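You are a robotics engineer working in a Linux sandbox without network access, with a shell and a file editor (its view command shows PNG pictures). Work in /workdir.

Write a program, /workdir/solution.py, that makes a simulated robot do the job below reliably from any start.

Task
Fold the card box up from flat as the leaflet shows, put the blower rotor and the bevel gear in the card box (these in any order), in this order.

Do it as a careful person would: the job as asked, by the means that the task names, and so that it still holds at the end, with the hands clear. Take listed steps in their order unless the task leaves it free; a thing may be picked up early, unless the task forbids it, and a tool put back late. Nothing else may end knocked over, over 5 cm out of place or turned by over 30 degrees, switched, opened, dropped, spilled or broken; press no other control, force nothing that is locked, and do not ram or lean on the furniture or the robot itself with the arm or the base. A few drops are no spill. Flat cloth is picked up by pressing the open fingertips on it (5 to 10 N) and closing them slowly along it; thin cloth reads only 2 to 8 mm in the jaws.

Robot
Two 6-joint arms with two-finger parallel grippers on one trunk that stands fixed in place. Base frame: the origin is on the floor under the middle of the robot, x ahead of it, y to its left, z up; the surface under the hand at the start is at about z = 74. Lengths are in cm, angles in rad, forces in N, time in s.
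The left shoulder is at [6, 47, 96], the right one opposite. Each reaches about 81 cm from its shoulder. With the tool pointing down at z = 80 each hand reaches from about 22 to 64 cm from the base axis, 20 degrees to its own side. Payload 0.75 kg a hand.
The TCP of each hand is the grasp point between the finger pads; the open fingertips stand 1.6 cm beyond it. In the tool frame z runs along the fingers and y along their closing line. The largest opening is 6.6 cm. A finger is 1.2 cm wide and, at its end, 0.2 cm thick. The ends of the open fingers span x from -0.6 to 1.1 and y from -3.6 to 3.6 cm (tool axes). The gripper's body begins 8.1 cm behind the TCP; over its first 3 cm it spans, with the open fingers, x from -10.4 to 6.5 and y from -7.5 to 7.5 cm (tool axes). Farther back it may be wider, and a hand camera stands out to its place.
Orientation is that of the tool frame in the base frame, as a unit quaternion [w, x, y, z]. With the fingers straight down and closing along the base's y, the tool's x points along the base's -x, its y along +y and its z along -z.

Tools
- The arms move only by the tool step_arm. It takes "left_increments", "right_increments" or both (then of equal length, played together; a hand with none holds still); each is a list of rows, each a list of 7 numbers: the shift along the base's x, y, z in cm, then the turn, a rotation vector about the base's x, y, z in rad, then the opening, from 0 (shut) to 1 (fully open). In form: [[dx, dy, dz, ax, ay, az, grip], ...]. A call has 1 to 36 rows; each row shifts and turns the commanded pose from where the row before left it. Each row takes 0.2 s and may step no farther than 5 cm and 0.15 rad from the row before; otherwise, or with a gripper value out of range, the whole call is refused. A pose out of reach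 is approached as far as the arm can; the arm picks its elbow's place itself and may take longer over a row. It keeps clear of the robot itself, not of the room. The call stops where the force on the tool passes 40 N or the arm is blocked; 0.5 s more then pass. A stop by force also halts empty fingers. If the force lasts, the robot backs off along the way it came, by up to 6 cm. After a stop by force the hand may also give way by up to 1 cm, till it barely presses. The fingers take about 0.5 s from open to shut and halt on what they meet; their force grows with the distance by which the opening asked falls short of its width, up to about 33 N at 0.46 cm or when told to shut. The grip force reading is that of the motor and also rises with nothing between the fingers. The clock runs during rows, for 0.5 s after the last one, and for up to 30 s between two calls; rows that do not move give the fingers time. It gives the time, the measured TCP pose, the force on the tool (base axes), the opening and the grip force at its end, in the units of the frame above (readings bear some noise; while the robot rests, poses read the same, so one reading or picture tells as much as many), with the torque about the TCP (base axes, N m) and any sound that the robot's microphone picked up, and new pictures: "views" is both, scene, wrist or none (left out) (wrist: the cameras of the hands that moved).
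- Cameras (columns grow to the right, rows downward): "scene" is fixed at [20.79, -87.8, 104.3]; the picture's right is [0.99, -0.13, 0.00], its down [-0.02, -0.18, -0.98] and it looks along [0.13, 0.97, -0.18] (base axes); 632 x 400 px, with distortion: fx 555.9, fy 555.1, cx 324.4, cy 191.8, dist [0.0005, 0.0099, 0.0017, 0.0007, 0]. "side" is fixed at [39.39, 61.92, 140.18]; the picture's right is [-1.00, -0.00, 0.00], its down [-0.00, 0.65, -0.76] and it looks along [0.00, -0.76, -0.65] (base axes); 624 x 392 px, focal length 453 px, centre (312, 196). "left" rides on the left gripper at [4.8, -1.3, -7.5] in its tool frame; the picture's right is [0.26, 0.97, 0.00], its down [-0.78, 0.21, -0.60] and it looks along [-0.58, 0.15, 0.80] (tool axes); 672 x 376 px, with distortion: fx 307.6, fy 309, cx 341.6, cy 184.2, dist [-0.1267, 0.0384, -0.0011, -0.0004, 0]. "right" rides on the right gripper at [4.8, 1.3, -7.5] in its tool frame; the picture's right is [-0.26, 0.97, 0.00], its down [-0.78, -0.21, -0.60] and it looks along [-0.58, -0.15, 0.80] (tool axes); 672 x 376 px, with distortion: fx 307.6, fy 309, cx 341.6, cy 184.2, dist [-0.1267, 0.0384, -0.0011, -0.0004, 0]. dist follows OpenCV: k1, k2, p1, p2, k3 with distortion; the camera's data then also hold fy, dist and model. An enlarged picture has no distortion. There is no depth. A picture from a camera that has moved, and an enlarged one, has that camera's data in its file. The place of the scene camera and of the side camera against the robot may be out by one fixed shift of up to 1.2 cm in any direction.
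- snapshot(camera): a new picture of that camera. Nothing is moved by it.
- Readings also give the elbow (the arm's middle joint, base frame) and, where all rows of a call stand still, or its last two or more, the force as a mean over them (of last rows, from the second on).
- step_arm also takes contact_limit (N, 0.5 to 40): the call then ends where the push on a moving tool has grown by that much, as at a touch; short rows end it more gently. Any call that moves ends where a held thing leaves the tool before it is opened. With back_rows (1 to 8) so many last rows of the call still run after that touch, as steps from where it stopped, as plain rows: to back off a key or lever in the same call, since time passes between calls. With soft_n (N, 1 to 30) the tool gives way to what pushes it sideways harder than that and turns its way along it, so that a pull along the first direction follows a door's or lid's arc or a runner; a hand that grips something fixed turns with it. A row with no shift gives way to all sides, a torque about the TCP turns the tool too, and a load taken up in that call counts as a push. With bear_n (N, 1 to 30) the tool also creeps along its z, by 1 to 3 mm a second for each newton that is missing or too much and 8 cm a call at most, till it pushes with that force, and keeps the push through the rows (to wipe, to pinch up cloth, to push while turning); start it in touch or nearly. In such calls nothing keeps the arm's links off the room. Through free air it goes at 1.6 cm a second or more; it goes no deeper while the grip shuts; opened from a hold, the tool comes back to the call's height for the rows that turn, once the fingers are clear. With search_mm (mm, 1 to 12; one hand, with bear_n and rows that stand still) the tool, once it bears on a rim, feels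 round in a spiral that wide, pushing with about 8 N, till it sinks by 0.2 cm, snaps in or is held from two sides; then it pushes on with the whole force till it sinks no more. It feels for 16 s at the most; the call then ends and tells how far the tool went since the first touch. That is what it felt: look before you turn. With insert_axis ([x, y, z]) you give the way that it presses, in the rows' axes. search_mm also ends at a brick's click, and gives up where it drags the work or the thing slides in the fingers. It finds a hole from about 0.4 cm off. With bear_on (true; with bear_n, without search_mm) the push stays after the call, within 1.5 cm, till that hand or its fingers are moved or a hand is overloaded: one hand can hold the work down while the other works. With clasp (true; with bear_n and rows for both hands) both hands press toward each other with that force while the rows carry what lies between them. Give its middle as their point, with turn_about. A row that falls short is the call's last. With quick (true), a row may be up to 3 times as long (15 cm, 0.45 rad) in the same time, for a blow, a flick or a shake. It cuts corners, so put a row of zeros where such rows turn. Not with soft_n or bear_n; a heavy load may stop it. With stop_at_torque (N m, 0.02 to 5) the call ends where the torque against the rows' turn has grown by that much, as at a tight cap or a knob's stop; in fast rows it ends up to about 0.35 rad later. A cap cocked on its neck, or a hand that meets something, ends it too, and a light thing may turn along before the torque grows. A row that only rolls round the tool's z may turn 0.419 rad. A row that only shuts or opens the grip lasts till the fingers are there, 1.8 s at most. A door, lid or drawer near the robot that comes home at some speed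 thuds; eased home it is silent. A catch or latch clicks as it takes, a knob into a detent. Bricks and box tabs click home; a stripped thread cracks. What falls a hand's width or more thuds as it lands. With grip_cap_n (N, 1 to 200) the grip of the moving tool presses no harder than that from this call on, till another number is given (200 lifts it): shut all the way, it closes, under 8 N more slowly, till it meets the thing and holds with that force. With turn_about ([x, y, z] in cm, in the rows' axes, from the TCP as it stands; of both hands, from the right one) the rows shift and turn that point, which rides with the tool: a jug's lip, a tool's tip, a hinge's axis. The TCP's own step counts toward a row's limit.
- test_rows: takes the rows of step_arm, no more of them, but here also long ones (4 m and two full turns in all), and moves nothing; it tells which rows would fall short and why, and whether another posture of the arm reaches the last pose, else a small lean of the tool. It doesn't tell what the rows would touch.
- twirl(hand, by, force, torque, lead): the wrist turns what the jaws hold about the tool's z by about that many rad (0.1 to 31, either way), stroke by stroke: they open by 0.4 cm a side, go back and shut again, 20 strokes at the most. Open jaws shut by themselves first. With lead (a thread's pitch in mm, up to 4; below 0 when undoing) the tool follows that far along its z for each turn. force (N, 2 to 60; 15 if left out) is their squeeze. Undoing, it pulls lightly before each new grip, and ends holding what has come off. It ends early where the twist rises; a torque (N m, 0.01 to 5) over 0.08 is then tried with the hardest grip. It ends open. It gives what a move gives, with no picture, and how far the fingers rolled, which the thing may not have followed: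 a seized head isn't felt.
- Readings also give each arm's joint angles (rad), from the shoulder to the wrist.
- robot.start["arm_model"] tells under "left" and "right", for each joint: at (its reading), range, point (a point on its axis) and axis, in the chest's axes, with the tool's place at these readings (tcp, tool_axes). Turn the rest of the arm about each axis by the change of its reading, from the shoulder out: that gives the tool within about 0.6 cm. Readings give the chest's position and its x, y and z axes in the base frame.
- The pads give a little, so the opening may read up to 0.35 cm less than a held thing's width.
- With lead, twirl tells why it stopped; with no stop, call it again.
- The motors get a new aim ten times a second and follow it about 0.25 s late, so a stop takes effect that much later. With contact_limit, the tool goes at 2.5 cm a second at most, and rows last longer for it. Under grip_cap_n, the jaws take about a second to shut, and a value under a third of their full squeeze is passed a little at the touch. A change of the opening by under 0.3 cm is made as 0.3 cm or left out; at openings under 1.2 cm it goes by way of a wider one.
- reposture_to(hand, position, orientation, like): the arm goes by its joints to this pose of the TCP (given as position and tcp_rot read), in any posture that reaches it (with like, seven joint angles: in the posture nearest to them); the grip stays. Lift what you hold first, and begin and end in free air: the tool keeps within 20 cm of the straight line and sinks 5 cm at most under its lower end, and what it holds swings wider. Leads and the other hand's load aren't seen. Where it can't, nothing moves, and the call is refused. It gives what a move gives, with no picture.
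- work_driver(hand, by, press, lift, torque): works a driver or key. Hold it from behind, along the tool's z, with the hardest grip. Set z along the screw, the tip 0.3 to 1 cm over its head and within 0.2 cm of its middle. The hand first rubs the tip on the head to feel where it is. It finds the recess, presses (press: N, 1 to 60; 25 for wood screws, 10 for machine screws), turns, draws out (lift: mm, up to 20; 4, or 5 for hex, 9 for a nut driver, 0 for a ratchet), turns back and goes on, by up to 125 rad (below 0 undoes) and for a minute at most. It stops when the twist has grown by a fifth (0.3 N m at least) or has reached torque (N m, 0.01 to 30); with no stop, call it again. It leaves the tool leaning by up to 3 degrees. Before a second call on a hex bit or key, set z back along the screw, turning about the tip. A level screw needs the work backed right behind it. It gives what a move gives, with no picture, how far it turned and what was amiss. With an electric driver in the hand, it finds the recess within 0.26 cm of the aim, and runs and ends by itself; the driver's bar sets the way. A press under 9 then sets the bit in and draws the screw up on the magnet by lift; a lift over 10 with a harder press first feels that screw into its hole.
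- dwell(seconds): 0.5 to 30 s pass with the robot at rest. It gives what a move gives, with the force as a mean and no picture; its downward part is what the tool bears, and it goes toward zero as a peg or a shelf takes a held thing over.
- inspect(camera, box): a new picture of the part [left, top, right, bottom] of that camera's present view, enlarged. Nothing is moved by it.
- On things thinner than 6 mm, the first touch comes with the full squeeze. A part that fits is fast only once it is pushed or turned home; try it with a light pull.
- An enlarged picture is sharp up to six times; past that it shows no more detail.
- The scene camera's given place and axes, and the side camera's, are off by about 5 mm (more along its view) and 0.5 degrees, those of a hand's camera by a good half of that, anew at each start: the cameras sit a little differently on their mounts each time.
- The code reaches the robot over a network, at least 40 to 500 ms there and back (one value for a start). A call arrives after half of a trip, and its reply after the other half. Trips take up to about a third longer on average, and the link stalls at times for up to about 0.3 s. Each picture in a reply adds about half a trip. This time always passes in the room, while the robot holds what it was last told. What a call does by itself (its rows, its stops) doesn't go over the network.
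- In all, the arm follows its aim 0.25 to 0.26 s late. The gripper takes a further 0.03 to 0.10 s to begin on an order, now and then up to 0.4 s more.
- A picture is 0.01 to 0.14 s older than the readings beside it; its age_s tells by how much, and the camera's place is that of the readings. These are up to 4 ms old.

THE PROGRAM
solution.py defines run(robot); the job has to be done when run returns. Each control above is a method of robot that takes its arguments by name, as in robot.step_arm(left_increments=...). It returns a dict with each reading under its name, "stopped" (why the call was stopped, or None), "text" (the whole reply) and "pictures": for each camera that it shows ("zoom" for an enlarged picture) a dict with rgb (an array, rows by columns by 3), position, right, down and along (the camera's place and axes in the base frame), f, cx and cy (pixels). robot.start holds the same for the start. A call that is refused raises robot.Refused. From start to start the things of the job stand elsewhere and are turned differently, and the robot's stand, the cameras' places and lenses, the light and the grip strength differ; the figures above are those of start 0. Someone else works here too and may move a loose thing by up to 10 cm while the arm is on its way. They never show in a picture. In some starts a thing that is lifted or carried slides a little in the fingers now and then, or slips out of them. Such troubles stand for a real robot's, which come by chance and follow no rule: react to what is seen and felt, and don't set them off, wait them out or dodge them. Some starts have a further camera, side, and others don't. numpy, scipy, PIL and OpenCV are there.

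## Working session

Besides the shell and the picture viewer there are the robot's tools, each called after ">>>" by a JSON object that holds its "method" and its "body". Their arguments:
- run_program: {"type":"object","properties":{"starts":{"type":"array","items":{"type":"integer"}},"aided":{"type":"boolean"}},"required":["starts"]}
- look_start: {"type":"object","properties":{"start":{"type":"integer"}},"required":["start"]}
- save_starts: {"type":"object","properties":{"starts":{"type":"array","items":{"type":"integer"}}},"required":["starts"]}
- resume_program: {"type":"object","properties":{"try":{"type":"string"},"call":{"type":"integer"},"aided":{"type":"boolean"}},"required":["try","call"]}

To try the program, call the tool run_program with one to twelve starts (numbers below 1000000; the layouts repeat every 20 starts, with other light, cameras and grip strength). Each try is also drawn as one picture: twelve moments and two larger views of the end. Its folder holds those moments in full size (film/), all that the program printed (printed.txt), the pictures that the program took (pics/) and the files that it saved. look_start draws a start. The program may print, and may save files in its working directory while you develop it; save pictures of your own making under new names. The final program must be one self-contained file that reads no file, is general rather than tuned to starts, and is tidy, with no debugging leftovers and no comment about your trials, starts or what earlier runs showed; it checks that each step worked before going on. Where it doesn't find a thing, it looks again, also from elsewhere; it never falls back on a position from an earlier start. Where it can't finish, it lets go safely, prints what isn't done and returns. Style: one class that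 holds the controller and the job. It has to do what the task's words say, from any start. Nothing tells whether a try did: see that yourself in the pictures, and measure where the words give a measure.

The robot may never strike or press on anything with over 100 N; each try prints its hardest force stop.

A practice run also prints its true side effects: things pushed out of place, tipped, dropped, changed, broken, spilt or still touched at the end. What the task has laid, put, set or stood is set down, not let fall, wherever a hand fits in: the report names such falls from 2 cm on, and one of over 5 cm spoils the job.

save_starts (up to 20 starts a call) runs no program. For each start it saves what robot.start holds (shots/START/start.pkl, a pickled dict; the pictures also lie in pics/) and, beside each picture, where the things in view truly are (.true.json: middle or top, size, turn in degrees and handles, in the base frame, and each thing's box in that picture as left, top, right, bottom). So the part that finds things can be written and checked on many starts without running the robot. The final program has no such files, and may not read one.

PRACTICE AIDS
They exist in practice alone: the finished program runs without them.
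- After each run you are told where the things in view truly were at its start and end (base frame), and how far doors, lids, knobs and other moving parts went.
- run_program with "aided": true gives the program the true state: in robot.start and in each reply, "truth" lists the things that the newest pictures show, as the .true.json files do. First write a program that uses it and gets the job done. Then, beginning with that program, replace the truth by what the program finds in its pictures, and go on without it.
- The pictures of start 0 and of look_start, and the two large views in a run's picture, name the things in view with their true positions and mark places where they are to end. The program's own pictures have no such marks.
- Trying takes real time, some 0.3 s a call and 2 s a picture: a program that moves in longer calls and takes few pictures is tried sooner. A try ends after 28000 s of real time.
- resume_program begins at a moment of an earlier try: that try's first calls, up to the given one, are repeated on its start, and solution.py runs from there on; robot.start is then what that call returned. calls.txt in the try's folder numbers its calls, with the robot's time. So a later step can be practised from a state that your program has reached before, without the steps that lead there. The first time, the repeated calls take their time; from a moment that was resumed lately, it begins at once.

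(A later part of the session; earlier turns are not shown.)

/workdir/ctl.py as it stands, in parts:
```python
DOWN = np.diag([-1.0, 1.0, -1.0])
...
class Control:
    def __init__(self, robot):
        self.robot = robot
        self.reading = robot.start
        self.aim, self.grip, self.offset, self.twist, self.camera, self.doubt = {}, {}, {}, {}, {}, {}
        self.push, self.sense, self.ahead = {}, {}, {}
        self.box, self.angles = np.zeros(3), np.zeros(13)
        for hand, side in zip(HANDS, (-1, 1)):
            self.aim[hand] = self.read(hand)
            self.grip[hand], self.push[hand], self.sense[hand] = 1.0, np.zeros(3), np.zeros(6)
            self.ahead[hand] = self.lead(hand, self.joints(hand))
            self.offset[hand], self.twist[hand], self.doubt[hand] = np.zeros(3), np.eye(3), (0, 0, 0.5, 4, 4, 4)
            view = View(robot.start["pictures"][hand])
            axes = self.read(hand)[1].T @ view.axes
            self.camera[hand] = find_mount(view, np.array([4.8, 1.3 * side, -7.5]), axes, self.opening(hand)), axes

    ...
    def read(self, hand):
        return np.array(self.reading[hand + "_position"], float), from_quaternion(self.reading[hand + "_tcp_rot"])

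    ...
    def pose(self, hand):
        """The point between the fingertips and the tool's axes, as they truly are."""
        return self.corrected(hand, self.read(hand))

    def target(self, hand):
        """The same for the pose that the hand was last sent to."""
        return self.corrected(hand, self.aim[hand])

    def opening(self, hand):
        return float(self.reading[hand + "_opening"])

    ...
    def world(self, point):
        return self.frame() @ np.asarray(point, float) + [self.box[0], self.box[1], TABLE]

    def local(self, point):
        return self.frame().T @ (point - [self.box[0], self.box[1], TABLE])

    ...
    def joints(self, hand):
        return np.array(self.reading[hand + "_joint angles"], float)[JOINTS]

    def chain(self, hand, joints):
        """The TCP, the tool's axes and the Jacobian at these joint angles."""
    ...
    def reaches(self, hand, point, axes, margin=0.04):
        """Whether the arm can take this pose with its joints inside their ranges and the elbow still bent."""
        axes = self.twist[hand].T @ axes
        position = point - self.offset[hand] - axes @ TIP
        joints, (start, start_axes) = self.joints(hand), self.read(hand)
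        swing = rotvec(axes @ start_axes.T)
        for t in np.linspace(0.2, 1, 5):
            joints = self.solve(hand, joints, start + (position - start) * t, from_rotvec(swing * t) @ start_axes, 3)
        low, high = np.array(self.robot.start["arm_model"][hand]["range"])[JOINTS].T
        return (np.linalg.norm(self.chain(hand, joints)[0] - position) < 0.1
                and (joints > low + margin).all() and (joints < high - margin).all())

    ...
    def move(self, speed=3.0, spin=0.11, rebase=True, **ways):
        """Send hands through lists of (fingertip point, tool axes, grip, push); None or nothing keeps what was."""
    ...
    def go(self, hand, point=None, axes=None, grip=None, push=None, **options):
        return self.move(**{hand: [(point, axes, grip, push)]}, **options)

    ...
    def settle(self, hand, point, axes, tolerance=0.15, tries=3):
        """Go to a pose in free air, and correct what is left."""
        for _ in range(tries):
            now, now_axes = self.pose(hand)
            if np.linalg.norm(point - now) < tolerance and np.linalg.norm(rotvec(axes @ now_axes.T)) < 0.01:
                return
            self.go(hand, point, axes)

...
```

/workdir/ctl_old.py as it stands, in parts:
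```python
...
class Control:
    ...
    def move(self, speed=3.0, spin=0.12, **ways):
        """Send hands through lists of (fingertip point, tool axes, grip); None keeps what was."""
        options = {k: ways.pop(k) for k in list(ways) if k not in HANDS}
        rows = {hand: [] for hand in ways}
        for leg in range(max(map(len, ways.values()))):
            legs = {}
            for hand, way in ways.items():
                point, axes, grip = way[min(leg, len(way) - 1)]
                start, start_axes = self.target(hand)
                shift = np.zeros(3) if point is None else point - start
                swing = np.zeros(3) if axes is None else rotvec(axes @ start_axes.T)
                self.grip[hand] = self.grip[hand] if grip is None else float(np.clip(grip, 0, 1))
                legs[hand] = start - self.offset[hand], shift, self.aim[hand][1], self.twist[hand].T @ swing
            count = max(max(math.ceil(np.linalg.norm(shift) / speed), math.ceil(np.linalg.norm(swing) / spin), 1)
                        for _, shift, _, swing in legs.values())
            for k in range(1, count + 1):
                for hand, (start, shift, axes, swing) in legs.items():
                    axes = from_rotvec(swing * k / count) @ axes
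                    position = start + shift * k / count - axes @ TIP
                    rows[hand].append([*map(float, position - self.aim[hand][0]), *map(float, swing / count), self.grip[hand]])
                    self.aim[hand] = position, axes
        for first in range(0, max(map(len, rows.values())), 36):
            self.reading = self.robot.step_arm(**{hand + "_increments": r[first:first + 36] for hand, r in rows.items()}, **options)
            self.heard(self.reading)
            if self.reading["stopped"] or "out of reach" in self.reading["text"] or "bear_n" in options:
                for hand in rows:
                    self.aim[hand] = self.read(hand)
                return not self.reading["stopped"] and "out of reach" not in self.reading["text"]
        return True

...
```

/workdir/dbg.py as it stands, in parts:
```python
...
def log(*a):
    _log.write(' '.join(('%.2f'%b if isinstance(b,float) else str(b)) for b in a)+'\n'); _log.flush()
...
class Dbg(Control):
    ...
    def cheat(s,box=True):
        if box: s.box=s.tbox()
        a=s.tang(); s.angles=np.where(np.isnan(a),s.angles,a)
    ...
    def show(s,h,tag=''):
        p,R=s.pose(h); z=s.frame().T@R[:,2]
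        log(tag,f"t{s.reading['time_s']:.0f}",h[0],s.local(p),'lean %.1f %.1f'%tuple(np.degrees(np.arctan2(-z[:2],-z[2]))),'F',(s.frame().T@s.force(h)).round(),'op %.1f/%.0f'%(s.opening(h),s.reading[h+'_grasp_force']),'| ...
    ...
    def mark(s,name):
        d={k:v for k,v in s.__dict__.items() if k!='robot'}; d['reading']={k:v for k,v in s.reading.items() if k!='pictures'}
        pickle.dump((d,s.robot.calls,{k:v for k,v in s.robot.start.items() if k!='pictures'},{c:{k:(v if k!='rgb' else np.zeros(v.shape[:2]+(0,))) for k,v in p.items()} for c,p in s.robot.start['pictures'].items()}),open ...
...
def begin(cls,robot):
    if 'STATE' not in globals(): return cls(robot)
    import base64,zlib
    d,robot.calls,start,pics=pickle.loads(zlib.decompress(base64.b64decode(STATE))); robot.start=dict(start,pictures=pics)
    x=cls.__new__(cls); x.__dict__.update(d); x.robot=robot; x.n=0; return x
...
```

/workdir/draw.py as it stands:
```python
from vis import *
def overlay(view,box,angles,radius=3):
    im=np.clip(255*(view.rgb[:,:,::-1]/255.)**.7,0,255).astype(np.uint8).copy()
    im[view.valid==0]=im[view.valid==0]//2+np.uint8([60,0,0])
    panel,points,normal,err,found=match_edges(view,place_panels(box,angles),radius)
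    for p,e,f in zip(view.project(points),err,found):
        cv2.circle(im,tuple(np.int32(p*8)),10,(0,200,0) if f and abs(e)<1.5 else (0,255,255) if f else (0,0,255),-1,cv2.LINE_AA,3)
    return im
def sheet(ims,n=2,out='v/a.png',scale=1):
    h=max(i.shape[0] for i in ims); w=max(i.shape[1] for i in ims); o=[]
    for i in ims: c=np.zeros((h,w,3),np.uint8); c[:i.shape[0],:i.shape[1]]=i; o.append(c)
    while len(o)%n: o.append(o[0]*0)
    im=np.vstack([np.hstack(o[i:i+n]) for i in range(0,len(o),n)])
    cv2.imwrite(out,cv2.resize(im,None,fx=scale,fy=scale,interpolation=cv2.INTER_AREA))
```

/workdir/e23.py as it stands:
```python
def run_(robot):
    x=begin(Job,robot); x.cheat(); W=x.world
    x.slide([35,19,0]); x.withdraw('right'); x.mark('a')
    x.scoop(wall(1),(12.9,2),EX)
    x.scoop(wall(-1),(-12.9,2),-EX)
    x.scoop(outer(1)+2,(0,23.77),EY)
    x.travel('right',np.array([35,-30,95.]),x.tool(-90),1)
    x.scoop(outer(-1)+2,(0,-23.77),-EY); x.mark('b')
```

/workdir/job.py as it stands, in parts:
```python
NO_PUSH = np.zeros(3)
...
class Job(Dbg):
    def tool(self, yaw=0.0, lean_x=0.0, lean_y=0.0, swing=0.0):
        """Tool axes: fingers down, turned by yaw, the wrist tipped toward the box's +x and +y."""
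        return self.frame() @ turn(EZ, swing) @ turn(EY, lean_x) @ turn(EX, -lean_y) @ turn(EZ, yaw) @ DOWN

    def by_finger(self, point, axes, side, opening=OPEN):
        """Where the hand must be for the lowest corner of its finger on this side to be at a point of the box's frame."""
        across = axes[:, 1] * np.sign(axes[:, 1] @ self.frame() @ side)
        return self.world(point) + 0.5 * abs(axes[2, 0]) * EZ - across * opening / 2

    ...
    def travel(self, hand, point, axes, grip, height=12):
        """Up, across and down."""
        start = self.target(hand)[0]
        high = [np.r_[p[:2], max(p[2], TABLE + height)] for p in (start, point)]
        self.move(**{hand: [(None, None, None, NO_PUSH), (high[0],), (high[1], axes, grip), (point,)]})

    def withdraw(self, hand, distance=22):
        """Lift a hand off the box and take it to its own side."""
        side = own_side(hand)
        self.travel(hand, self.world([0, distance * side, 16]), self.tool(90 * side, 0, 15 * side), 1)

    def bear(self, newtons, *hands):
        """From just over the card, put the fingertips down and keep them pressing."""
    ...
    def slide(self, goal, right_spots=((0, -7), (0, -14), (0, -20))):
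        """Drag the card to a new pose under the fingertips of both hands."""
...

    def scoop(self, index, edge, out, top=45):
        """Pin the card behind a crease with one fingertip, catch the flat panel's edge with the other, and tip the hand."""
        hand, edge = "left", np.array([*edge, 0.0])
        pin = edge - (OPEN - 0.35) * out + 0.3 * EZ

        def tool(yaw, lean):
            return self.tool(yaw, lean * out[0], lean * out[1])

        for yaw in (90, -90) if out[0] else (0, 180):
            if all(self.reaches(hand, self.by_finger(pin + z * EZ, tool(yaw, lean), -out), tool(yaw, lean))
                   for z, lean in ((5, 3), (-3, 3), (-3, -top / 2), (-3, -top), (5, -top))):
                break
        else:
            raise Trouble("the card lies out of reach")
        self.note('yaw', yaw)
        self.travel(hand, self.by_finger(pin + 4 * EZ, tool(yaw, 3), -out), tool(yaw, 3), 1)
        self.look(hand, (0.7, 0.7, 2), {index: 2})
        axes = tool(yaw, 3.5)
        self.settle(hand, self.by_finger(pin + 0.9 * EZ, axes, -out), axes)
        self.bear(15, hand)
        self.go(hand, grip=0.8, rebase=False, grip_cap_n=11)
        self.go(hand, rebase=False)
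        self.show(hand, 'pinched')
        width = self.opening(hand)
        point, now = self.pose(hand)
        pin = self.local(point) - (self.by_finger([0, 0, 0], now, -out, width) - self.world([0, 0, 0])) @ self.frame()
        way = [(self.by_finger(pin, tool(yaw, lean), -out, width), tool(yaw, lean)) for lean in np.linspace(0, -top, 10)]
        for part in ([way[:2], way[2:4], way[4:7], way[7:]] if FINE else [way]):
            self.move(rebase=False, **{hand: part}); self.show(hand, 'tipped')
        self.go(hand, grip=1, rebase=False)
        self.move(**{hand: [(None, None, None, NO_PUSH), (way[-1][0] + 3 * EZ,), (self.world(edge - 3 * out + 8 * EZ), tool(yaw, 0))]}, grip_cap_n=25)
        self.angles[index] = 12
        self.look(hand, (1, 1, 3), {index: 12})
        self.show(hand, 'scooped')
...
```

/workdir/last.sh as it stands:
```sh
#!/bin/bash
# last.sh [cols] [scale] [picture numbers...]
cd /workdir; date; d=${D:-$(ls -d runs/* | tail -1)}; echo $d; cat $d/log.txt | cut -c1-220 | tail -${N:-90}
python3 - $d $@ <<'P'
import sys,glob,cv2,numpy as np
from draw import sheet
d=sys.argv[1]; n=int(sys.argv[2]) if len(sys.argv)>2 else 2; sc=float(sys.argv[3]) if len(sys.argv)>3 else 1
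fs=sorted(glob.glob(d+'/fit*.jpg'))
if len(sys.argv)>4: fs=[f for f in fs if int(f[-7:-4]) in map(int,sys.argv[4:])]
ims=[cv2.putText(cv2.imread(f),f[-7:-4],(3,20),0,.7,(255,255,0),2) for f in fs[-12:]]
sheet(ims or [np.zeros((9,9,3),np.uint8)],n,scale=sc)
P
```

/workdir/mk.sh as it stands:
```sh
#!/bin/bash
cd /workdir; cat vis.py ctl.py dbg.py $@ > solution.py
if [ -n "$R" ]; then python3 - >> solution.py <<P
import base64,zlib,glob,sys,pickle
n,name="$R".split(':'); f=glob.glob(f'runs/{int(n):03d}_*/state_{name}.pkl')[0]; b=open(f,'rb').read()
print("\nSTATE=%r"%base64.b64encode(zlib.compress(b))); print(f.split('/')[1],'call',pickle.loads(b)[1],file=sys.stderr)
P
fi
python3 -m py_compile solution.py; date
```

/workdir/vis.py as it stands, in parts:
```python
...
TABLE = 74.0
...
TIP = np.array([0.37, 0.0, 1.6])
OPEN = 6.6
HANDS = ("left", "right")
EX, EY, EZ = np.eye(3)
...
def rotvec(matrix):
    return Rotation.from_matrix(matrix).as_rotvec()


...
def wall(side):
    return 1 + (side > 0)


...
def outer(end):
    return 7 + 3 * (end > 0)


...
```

```bash
cd /workdir && python3 - <<'P'
s=open('ctl.py').read()
s=s.replace("        joints, (start, start_axes) = self.joints(hand), self.read(hand)\n","        joints = self.home[hand]\n        start, start_axes, _ = self.chain(hand, joints)\n")
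s=s.replace("self.push, self.sense, self.ahead = {}, {}, {}","self.push, self.sense, self.ahead = {}, {}, {}\n        self.home = {hand: self.joints(hand) for hand in HANDS}")
s=s.replace("for t in np.linspace(0.2, 1, 5):","for t in np.linspace(1 / 8, 1, 8):")
open('ctl.py','w').write(s)
s=open('job.py').read()
s=s.replace('''        start = self.target(hand)[0]
        high = [np.r_[p[:2], max(p[2], TABLE + height)] for p in (start, point)]
        self.move(**{hand: [(None, None, None, NO_PUSH), (high[0],), (high[1], axes, grip), (point,)]})''','''        start, start_axes = self.target(hand)
        high = [np.r_[p[:2], max(p[2], TABLE + height)] for p in (start, point)]
        halfway = [((high[0] + high[1]) / 2, DOWN)] if np.linalg.norm(rotvec(axes @ start_axes.T)) > 2.2 else []
        self.move(**{hand: [(None, None, None, NO_PUSH), (high[0],), *halfway, (high[1], axes, grip), (point,)]})''')
s=s.replace("for yaw in (90, -90) if out[0] else (0, 180):","for yaw in (90, -90) if out[0] else (0,):")
open('job.py','w').write(s)
P
sed -i 's/(12.9,2)/(12.9,-2)/; s/(-12.9,2)/(-12.9,-2)/' e23.py; ./mk.sh job.py e23.py
```

```text
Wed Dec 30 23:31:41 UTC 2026
```

>>> {"method": "run_program", "body": {"starts": [10], "aided": true}}

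```text
start 10: the program ran to its end; ended at 96 s after 54 calls; force stops 1, the hardest at 40 N; side effects: om box left inner is still touched; picture: runs/047_start10/film.png
truly, at the start (base frame, cm): card box middle [35.0, 14.2, 74.1], turned -90.0 degrees; blower rotor middle [31.6, -16.5, 75.7], turned -112.0 degrees; card box inside top [35.4, 14.2, 74.3], turned -90.0 degrees; bevel gear middle [39.0, -19.6, 75.6], turned -112.0 degrees; card box left back ear middle [44.8, 27.6, 74.1], turned to 0.0 degrees (shut 90.0, open 0.0); card box left outer wall middle [35.1, 28.2, 74.1], turned to 0.0 degrees (shut 90.0, open 0.0); card box left wall top middle [35.1, 31.7, 74.1], turned to 0.0 degrees (shut 90.0, open 0.0); card box back wall middle [44.9, 14.2, 74.1], turned to 0.0 degrees (shut 90.0, open 0.0); card box left inner wall middle [35.1, 35.1, 74.1], turned to 0.0 degrees (shut 90.0, open 0.0); card box right inner wall middle [35.0, -6.7, 74.1], turned to 0.0 degrees (shut 90.0, open 0.0); order tray middle [35.3, -18.0, 74.6], turned -112.0 degrees; card box right wall top middle [35.0, -3.3, 74.1], turned to 0.0 degrees (shut 90.0, open 0.0); card box right outer wall middle [35.0, 0.2, 74.1], turned to 0.0 degrees (shut 90.0, open 0.0); card box left front ear middle [25.4, 27.7, 74.1], turned to 0.0 degrees (shut 90.0, open 0.0); card box right front ear middle [25.3, 0.7, 74.1], turned to 0.0 degrees (shut 90.0, open 0.0); card box right back ear middle [44.7, 0.7, 74.1], turned to 0.0 degrees (shut 90.0, open 0.0)
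truly, at the end (base frame, cm): card box middle [35.0, 18.7, 74.2], turned -89.0 degrees; blower rotor middle [31.6, -16.5, 75.7], turned -112.0 degrees; card box inside top [35.4, 18.7, 74.3], turned -89.0 degrees; bevel gear middle [39.0, -19.6, 75.6], turned -112.0 degrees; card box left inner wall middle [34.6, 39.2, 75.6], turned to 24.4 degrees (shut 90.0, open 0.0); card box left wall top middle [34.6, 36.1, 74.2], turned to 2.4 degrees (shut 90.0, open 0.0); card box left outer wall middle [34.7, 32.7, 74.1], turned to -0.0 degrees (shut 90.0, open 0.0); card box left back ear middle [44.4, 32.3, 74.2], turned to 0.0 degrees (shut 90.0, open 0.0); card box left front ear middle [25.0, 32.0, 74.2], turned to 0.0 degrees (shut 90.0, open 0.0); card box right inner wall middle [35.4, -2.3, 74.2], turned to 0.0 degrees (shut 90.0, open 0.0); card box right wall top middle [35.3, 1.2, 74.2], turned to -0.0 degrees (shut 90.0, open 0.0); card box right outer wall middle [35.3, 4.7, 74.2], turned to 0.0 degrees (shut 90.0, open 0.0); order tray middle [35.3, -18.0, 74.6], turned -112.0 degrees; card box back wall middle [44.8, 18.9, 74.2], turned to 0.0 degrees (shut 90.0, open 0.0); card box front wall middle [25.2, 18.5, 74.2], turned to 0.0 degrees (shut 90.0, open 0.0); card box right front ear middle [25.6, 5.0, 74.2], turned to 0.0 degrees (shut 90.0, open 0.0)
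truly, parts that move: card box left back ear turns from 90 (shut) to 0 (open) degrees: 0 at the start, 0 to 0 on the way, 0 at the end; card box left outer wall turns from 90 (shut) to 0 (open) degrees: 0 at the start, 0 to 0 on the way, -0 at the end; card box left wall top turns from 90 (shut) to 0 (open) degrees: 0 at the start, -0.4 to 2.4 on the way, 2.4 at the end; card box back wall turns from 90 (shut) to 0 (open) degrees: 0 at the start, 0 to 0.1 on the way, 0 at the end; card box left inner wall turns from 90 (shut) to 0 (open) degrees: 0 at the start, 0 to 24.5 on the way, 24.4 at the end; card box right inner wall turns from 90 (shut) to 0 (open) degrees: 0 at the start, 0 to 0 on the way, 0 at the end; card box right wall top turns from 90 (shut) to 0 (open) degrees: 0 at the start, 0 to 0 on the way, -0 at the end; card box right outer wall turns from 90 (shut) to 0 (open) degrees: 0 at the start, 0 to 0 on the way, 0 at the end
```

```bash
cd /workdir && ./last.sh 3 0.7
```

```text
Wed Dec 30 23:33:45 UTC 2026
runs/047_start10
axes left (90, 0, 13, 0.0)
 look1 l 0.99 104 box [34.95 14.42 -0.23] d [0.   0.   0.08] w [-2.6 -0.5  3.8] 
axes right (-90, 0, -19, -0.0)
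 look2 r 0.84 87 box [35.09 14.73 -0.07] d [ 0.    0.   -0.04] w [-0.7  1.7 -2. ] 
press t17 l [-0.23  6.77  0.34] lean 0.2 12.7 F [-1.  0. 16.] op 0.0/24 |  box[35.  14.2  0. ] t0
press t17 r [-0.02 -7.13  0.39] lean 0.2 -18.8 F [-1. -4. 14.] op 0.0/26 |  box[35.  14.2  0. ] t0
slid [34.98 18.97  1.74] t20 r [-0.06 -7.51  0.4 ] lean -0.7 -18.4 F [2. 5. 7.] op 0.0/26 |  box[35.2 18.   1. ] t0
 look3 l 0.96 102 box [35.04 18.23  0.52] d [0.   0.   0.07] w [-2.7 -0.6  3.9] 
MARK a call 15
yaw -90
 look4 l 0.98 84 box [35.44 18.17  1.28] d [ 0.    0.   -0.11] w [-2.  -0.3  3.8] B1
press t37 l [10.07 -2.    0.09] lean 3.2 0.0 F [-4.  1. 21.] op 6.5/0 |  box[35.2 18.   1. ] t0
pinched t40 l [10.54 -2.03  0.04] lean 2.6 0.7 F [ 3. -1. 18.] op 5.4/4 |  box[35.4 18.   1. ] t0
tipped t41 l [10.45 -2.01  0.35] lean -4.5 0.6 F [ 7. -5. 11.] op 5.2/0 |  box[35.4 18.   1. ] t0
tipped t42 l [10.25 -2.01  0.84] lean -14.0 0.1 F [ 7. -5. 11.] op 5.2/0 |  box[35.2 18.   1. ] t0
tipped t44 l [10.05 -2.08  1.61] lean -29.4 0.4 F [ 5. -5. 12.] op 5.1/0 |  box[35.1 18.1  1. ] t0
tipped t45 l [ 9.77 -2.42  2.33] lean -43.6 1.8 F [ 0.  2. 26.] op 5.0/0 |  box[35.1 18.1  1. ] t0
 look5 l 1.00 84 box [35.19 18.54  1.91] d [ 0.    0.   -0.02] w [-2.1 -0.3  3.8] B1
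scooped t50 l [10.13 -2.35  7.93] lean 0.2 -0.1 F [-7.  6.  0.] op 6.6/0 |  box[34.9 18.3  1. ] t0
yaw 90
 look6 l 1.00 94 box [35.09 18.83  1.13] d [ 0.    0.   -0.08] w [-2.4  0.1  3.8] B1
  # ["left hand out of reach, approached as far as the arm can: row 1 (row 1: the arm would meet the robot's body; short by 0.9 cm and 0.0 rad)"]
press t64 l [-9.98 -2.04  3.43] lean -3.2 -0.4 F [-0.  1. -4.] op 6.6/0 |  box[34.9 18.3  1. ] t0
pinched t67 l [-9.94 -2.32  3.62] lean -3.5 0.4 F [ 2. -1. -2.] op 5.4/0 |  box[34.9 18.3  1. ] t0
tipped t68 l [-9.69 -2.62  4.79] lean 4.4 0.3 F [-3.  5.  1.] op 5.4/0 |  box[34.9 18.3  1. ] t0
tipped t69 l [-9.09 -2.72  5.14] lean 13.3 0.7 F [-4.  5.  1.] op 5.4/0 |  box[34.9 18.3  1. ] t0
tipped t71 l [-8.31 -2.85  5.42] lean 26.4 1.0 F [-4.  4.  1.] op 5.4/0 |  box[34.9 18.3  1. ] t0
tipped t72 l [-7.48 -2.97  5.36] lean 40.0 1.3 F [-5.  5.  2.] op 5.4/0 |  box[34.9 18.3  1. ] t0
 look7 l 1.00 121 box [35.08 18.8   1.55] d [ 0.    0.   -0.04] w [-2.4  0.1  3.8] F1 B1
scooped t76 l [-9.24 -3.08  9.94] lean -1.0 1.9 F [ 3. -5. -2.] op 6.6/0 |  box[34.9 18.3  1. ] t0
yaw 0
 look8 l 1.00 42 box [34.78 18.61  1.25] d [ 0.    0.   -0.13] w [-2.1 -0.6  3.9] F1 B1 Li1
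press t85 l [-0.12 20.9   0.03] lean -0.3 3.4 F [ 2. -2. 22.] op 6.6/0 |  box[34.9 18.3  1. ] t0
pinched t92 l [-0.1  21.24  0.03] lean -0.2 3.4 F [ 0.  3. 23.] op 5.7/10 |  box[34.9 18.7  1. ] t0
tipped t93 l [ 0.05 21.33  0.48] lean -0.0 -4.4 F [-5.  4. 22.] op 5.7/9 | Li8 box[35.  18.7  1. ] t0
tipped t94 l [ 0.32 21.31  1.11] lean -0.6 -13.8 F [-5.  6. 27.] op 5.7/8 | Li17 box[35.  18.7  1. ] t0
  # ['stopped in row 3 (left hand): the force on the tool passed its limit at 40 N (the readings are from after the stop); the commanded pose is now the measured one']
Traceback (most recent call last):
  File "solution.py", line 557, in run
    try: run_(Counted(robot))
         ~~~~^^^^^^^^^^^^^^^^
  File "solution.py", line 720, in run_
    x.scoop(outer(1)+2,(0,23.77),EY)
    ~~~~~~~^^^^^^^^^^^^^^^^^^^^^^^^^
  File "solution.py", line 708, in scoop
    self.move(rebase=False, **{hand: part}); self.show(hand, 'tipped')
    ~~~~~~~~~^^^^^^^^^^^^^^^^^^^^^^^^^^^^^^
  File "solution.py", line 445, in move
    raise Trouble("a move was stopped")
<run_path>.Trouble: a move was stopped
```

```bash
cd /workdir && python3 - <<'P'
s=open('job.py').read()
a=s.index("        axes = tool(yaw, 3.5)"); b=s.index("        self.go(hand, grip=1, rebase=False)")
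s=s[:a]+'''        axes = tool(yaw, 1.6)
        self.settle(hand, self.by_finger(pin + 0.9 * EZ, axes, -out), axes)
        self.bear(11, hand)
        self.go(hand, grip=0.75, rebase=False, grip_cap_n=squeeze)
        self.show(hand, 'pinched')
        for leans in np.split(np.linspace(-2, -top, 8), 4):
            point, axes = self.pose(hand)
            width = self.opening(hand)
            pin = self.local(point - self.by_finger([0, 0, 0], axes, -out, width) + self.world([0, 0, 0]))
            way = [(self.by_finger(pin, tool(yaw, lean), -out, width), tool(yaw, lean)) for lean in leans]
            self.move(rebase=False, **{hand: way}); self.show(hand, 'tipped %s' % pin)
'''+s[b:]
s=s.replace("def scoop(self, index, edge, out, top=45):","def scoop(self, index, edge, out, squeeze, top=45):")
s=s.replace("(OPEN - 0.35) * out","(OPEN - 0.25) * out")
open('job.py','w').write(s)
P
cat > e23.py <<'P'
def run_(robot):
    x=begin(Job,robot); x.cheat(); W=x.world
    x.slide([37.5,19,0]); x.withdraw('right'); x.mark('a')
    x.travel('left',np.array([35,19,90.]),x.tool(90),1)
    p0,A0=x.aim['left']
    for name,A in (('v90',x.tool(90)),('l14',x.tool(90,-14,12)),('ear',x.tool(90,0,15)),('v0',x.tool(0)),('v-90',x.tool(-90))):
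        res=[]
        for z in (-3,0,2.5,5,8):
            for X in np.arange(14,34,1.):
                p=np.array([X,19,TABLE+z])-A@TIP
                r=robot.test_rows(left_increments=[[0,0,0,*map(float,rotvec(A@A0.T)),1],[float(p[0]-p0[0]),0,0,0,0,0,1],[0,float(p[1]-p0[1]),float(p[2]-p0[2]),0,0,0,1]]) if X>=(res[-1][1]-6 if res else 22) else None
                if r and 'body' not in r['text']: res.append((z,X)); break
        log(name,res)
    log(r['text'][:300])
    x.scoop(wall(-1),(-12.9,-2),-EX,11)
    x.scoop(wall(1),(12.9,0),EX,11)
    x.scoop(outer(1)+2,(0,23.77),EY,8)
    x.travel('right',np.array([35,-30,95.]),x.tool(-90),1)
    x.scoop(outer(-1)+2,(0,-23.77),-EY,8); x.mark('b')
P
./mk.sh job.py e23.py
```

```text
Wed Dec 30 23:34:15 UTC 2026
```

>>> {"method": "run_program", "body": {"starts": [10], "aided": true}}

```text
start 10: the program ran to its end; ended at 85 s after 167 calls; force stops 1, the hardest at 47 N; side effects: none; picture: runs/048_start10/film.png
truly, at the start (base frame, cm): card box middle [35.0, 14.2, 74.1], turned -90.0 degrees; blower rotor middle [31.6, -16.5, 75.7], turned -112.0 degrees; card box inside top [35.4, 14.2, 74.3], turned -90.0 degrees; bevel gear middle [39.0, -19.6, 75.6], turned -112.0 degrees; card box left back ear middle [44.8, 27.6, 74.1], turned to 0.0 degrees (shut 90.0, open 0.0); card box left outer wall middle [35.1, 28.2, 74.1], turned to 0.0 degrees (shut 90.0, open 0.0); card box left wall top middle [35.1, 31.7, 74.1], turned to 0.0 degrees (shut 90.0, open 0.0); card box back wall middle [44.9, 14.2, 74.1], turned to 0.0 degrees (shut 90.0, open 0.0); card box left inner wall middle [35.1, 35.1, 74.1], turned to 0.0 degrees (shut 90.0, open 0.0); card box right inner wall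 middle [35.0, -6.7, 74.1], turned to 0.0 degrees (shut 90.0, open 0.0); order tray middle [35.3, -18.0, 74.6], turned -112.0 degrees; card box right wall top middle [35.0, -3.3, 74.1], turned to 0.0 degrees (shut 90.0, open 0.0); card box right outer wall middle [35.0, 0.2, 74.1], turned to 0.0 degrees (shut 90.0, open 0.0); card box left front ear middle [25.4, 27.7, 74.1], turned to 0.0 degrees (shut 90.0, open 0.0); card box right front ear middle [25.3, 0.7, 74.1], turned to 0.0 degrees (shut 90.0, open 0.0); card box right back ear middle [44.7, 0.7, 74.1], turned to 0.0 degrees (shut 90.0, open 0.0)
truly, at the end (base frame, cm): card box middle [37.7, 17.8, 74.2], turned -90.0 degrees; blower rotor middle [31.6, -16.5, 75.7], turned -112.0 degrees; card box inside top [38.1, 17.8, 74.4], turned -90.0 degrees; bevel gear middle [39.0, -19.6, 75.6], turned -112.0 degrees; card box front wall middle [27.9, 17.8, 74.3], turned to 0.8 degrees (shut 90.0, open 0.0); card box right front ear middle [28.0, 4.3, 74.3], turned to 0.0 degrees (shut 90.0, open 0.0); card box right outer wall middle [37.7, 3.8, 74.3], turned to 0.1 degrees (shut 90.0, open 0.0); card box left front ear middle [28.0, 31.3, 74.2], turned to 0.3 degrees (shut 90.0, open 0.0); card box right inner wall middle [37.7, -3.1, 74.4], turned to 0.0 degrees (shut 90.0, open 0.0); card box right wall top middle [37.7, 0.3, 74.3], turned to 0.0 degrees (shut 90.0, open 0.0); card box back wall middle [47.5, 17.8, 74.2], turned to 0.0 degrees (shut 90.0, open 0.0); card box left outer wall middle [37.7, 31.8, 74.2], turned to 0.4 degrees (shut 90.0, open 0.0); card box left wall top middle [37.7, 35.3, 74.2], turned to 0.0 degrees (shut 90.0, open 0.0); card box right back ear middle [47.3, 4.3, 74.3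], turned to 0.0 degrees (shut 90.0, open 0.0); order tray middle [35.3, -18.0, 74.6], turned -112.0 degrees; card box left back ear middle [47.4, 31.2, 74.2], turned to 0.4 degrees (shut 90.0, open 0.0)
truly, parts that move: card box left back ear turns from 90 (shut) to 0 (open) degrees: 0 at the start, 0 to 0.4 on the way, 0.4 at the end; card box left outer wall turns from 90 (shut) to 0 (open) degrees: 0 at the start, 0 to 0.4 on the way, 0.4 at the end; card box left wall top turns from 90 (shut) to 0 (open) degrees: 0 at the start, 0 to 0 on the way, 0 at the end; card box back wall turns from 90 (shut) to 0 (open) degrees: 0 at the start, 0 to 0 on the way, 0 at the end; card box left inner wall turns from 90 (shut) to 0 (open) degrees: 0 at the start, 0 to 0 on the way, 0 at the end; card box right inner wall turns from 90 (shut) to 0 (open) degrees: 0 at the start, 0 to 0 on the way, 0 at the end; card box right wall top turns from 90 (shut) to 0 (open) degrees: 0 at the start, 0 to 0 on the way, 0 at the end; card box right outer wall turns from 90 (shut) to 0 (open) degrees: 0 at the start, 0 to 0.1 on the way, 0.1 at the end
```

```bash
cd /workdir && ./last.sh 3 0.7 | sed 's/np.float64//g'
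```

```text
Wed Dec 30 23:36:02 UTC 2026
runs/048_start10
axes left (90, 0, 13, 0.0)
 look1 l 0.98 106 box [34.93 14.42 -0.23] d [0.   0.   0.11] w [-2.6 -0.5  3.9] 
axes right (-90, 0, -19, -0.0)
 look2 r 0.83 86 box [35.07 14.75 -0.06] d [ 0.    0.   -0.09] w [-0.8  1.7 -2. ] 
press t16 l [-0.28  6.88  0.37] lean 0.4 13.1 F [ 1. -2. 12.] op 0.0/25 |  box[35.  14.2  0. ] t0
press t16 r [-0.03 -7.07  0.33] lean 0.1 -19.2 F [ 6.  9. 12.] op 0.0/26 |  box[35.  14.2  0. ] t0
  # ['right hand out of reach, approached as far as the arm can: row 8 (row 8: joint 2 at its end (1 is at the shoulder); short by 0.8 cm and 0.0 rad)']
slid [37.42 18.85 -0.41] t20 r [-0.18 -7.7   0.37] lean -0.5 -18.9 F [ 6. 12.  4.] op 0.0/26 |  box[37.3 17.8  0. ] t0
 look3 l 0.98 99 box [37.29 18.25 -0.15] d [0.   0.   0.11] w [-2.8 -0.6  3.9] 
MARK a call 14
v90 [(-3, (26.0)), (0, (25.0)), (2.5, (24.0)), (5, (23.0)), (8, (21.0))]
l14 [(-3, (28.0)), (0, (28.0)), (2.5, (27.0)), (5, (25.0)), (8, (23.0))]
ear [(-3, (26.0)), (0, (26.0)), (2.5, (24.0)), (5, (24.0)), (8, (22.0))]
v0 [(-3, (24.0)), (0, (21.0)), (2.5, (20.0)), (5, (19.0)), (8, (19.0))]
v-90 [(-3, (25.0)), (0, (24.0)), (2.5, (24.0)), (5, (23.0)), (8, (21.0))]
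every row is in reach
yaw 90
 look4 l 0.99 92 box [37.61 18.6   0.09] d [ 0.    0.   -0.02] w [-2.7 -0.2  3.9] 
press t72 l [-9.76 -2.16  0.2 ] lean -1.6 -0.1 F [-2.  4. 13.] op 6.6/0 |  box[37.4 18.1  0. ] t0
pinched t78 l [-9.72 -2.16  0.2 ] lean -1.5 -0.2 F [-2.  5. 13.] op 6.4/9 |  box[37.4 18.   0. ] t0
tipped [-6.51 -2.16  0.29] t80 l [-9.23 -2.11  0.61] lean 7.5 0.4 F [-1.  5. 13.] op 5.0/0 | F1 box[37.3 18.   0. ] t0
tipped [-6.73 -2.12  0.27] t81 l [-9.01 -2.05  1.14] lean 19.3 -0.1 F [-9.  9. 23.] op 4.9/0 | F1 box[37.3 18.   0. ] t0
tipped [-6.71 -2.08  0.33] t82 l [-8.76 -2.03  1.62] lean 31.2 -0.3 F [-10.   9.  26.] op 4.8/0 | F1 box[37.3 18.   0. ] t0
tipped [-6.71 -2.05  0.38] t84 l [-8.29 -2.1   2.01] lean 43.9 -0.4 F [-13.  11.  28.] op 4.6/0 | F1 box[37.3 18.   0. ] t0
  # ['stopped in row 1 (left hand): the force on the tool passed its limit at 47 N (the readings are from after the stop); the commanded pose is now the measured one']
Traceback (most recent call last):
  File "solution.py", line 557, in run
    try: run_(Counted(robot))
         ~~~~^^^^^^^^^^^^^^^^
  File "solution.py", line 728, in run_
    x.scoop(wall(-1),(-12.9,-2),-EX,11)
    ~~~~~~~^^^^^^^^^^^^^^^^^^^^^^^^^^^^
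  File "solution.py", line 708, in scoop
    self.go(hand, grip=1, rebase=False)
    ~~~~~~~^^^^^^^^^^^^^^^^^^^^^^^^^^^^
  File "solution.py", line 456, in go
    return self.move(**{hand: [(point, axes, grip, push)]}, **options)
           ~~~~~~~~~^^^^^^^^^^^^^^^^^^^^^^^^^^^^^^^^^^^^^^^^^^^^^^^^^^
  File "solution.py", line 445, in move
    raise Trouble("a move was stopped")
<run_path>.Trouble: a move was stopped
```

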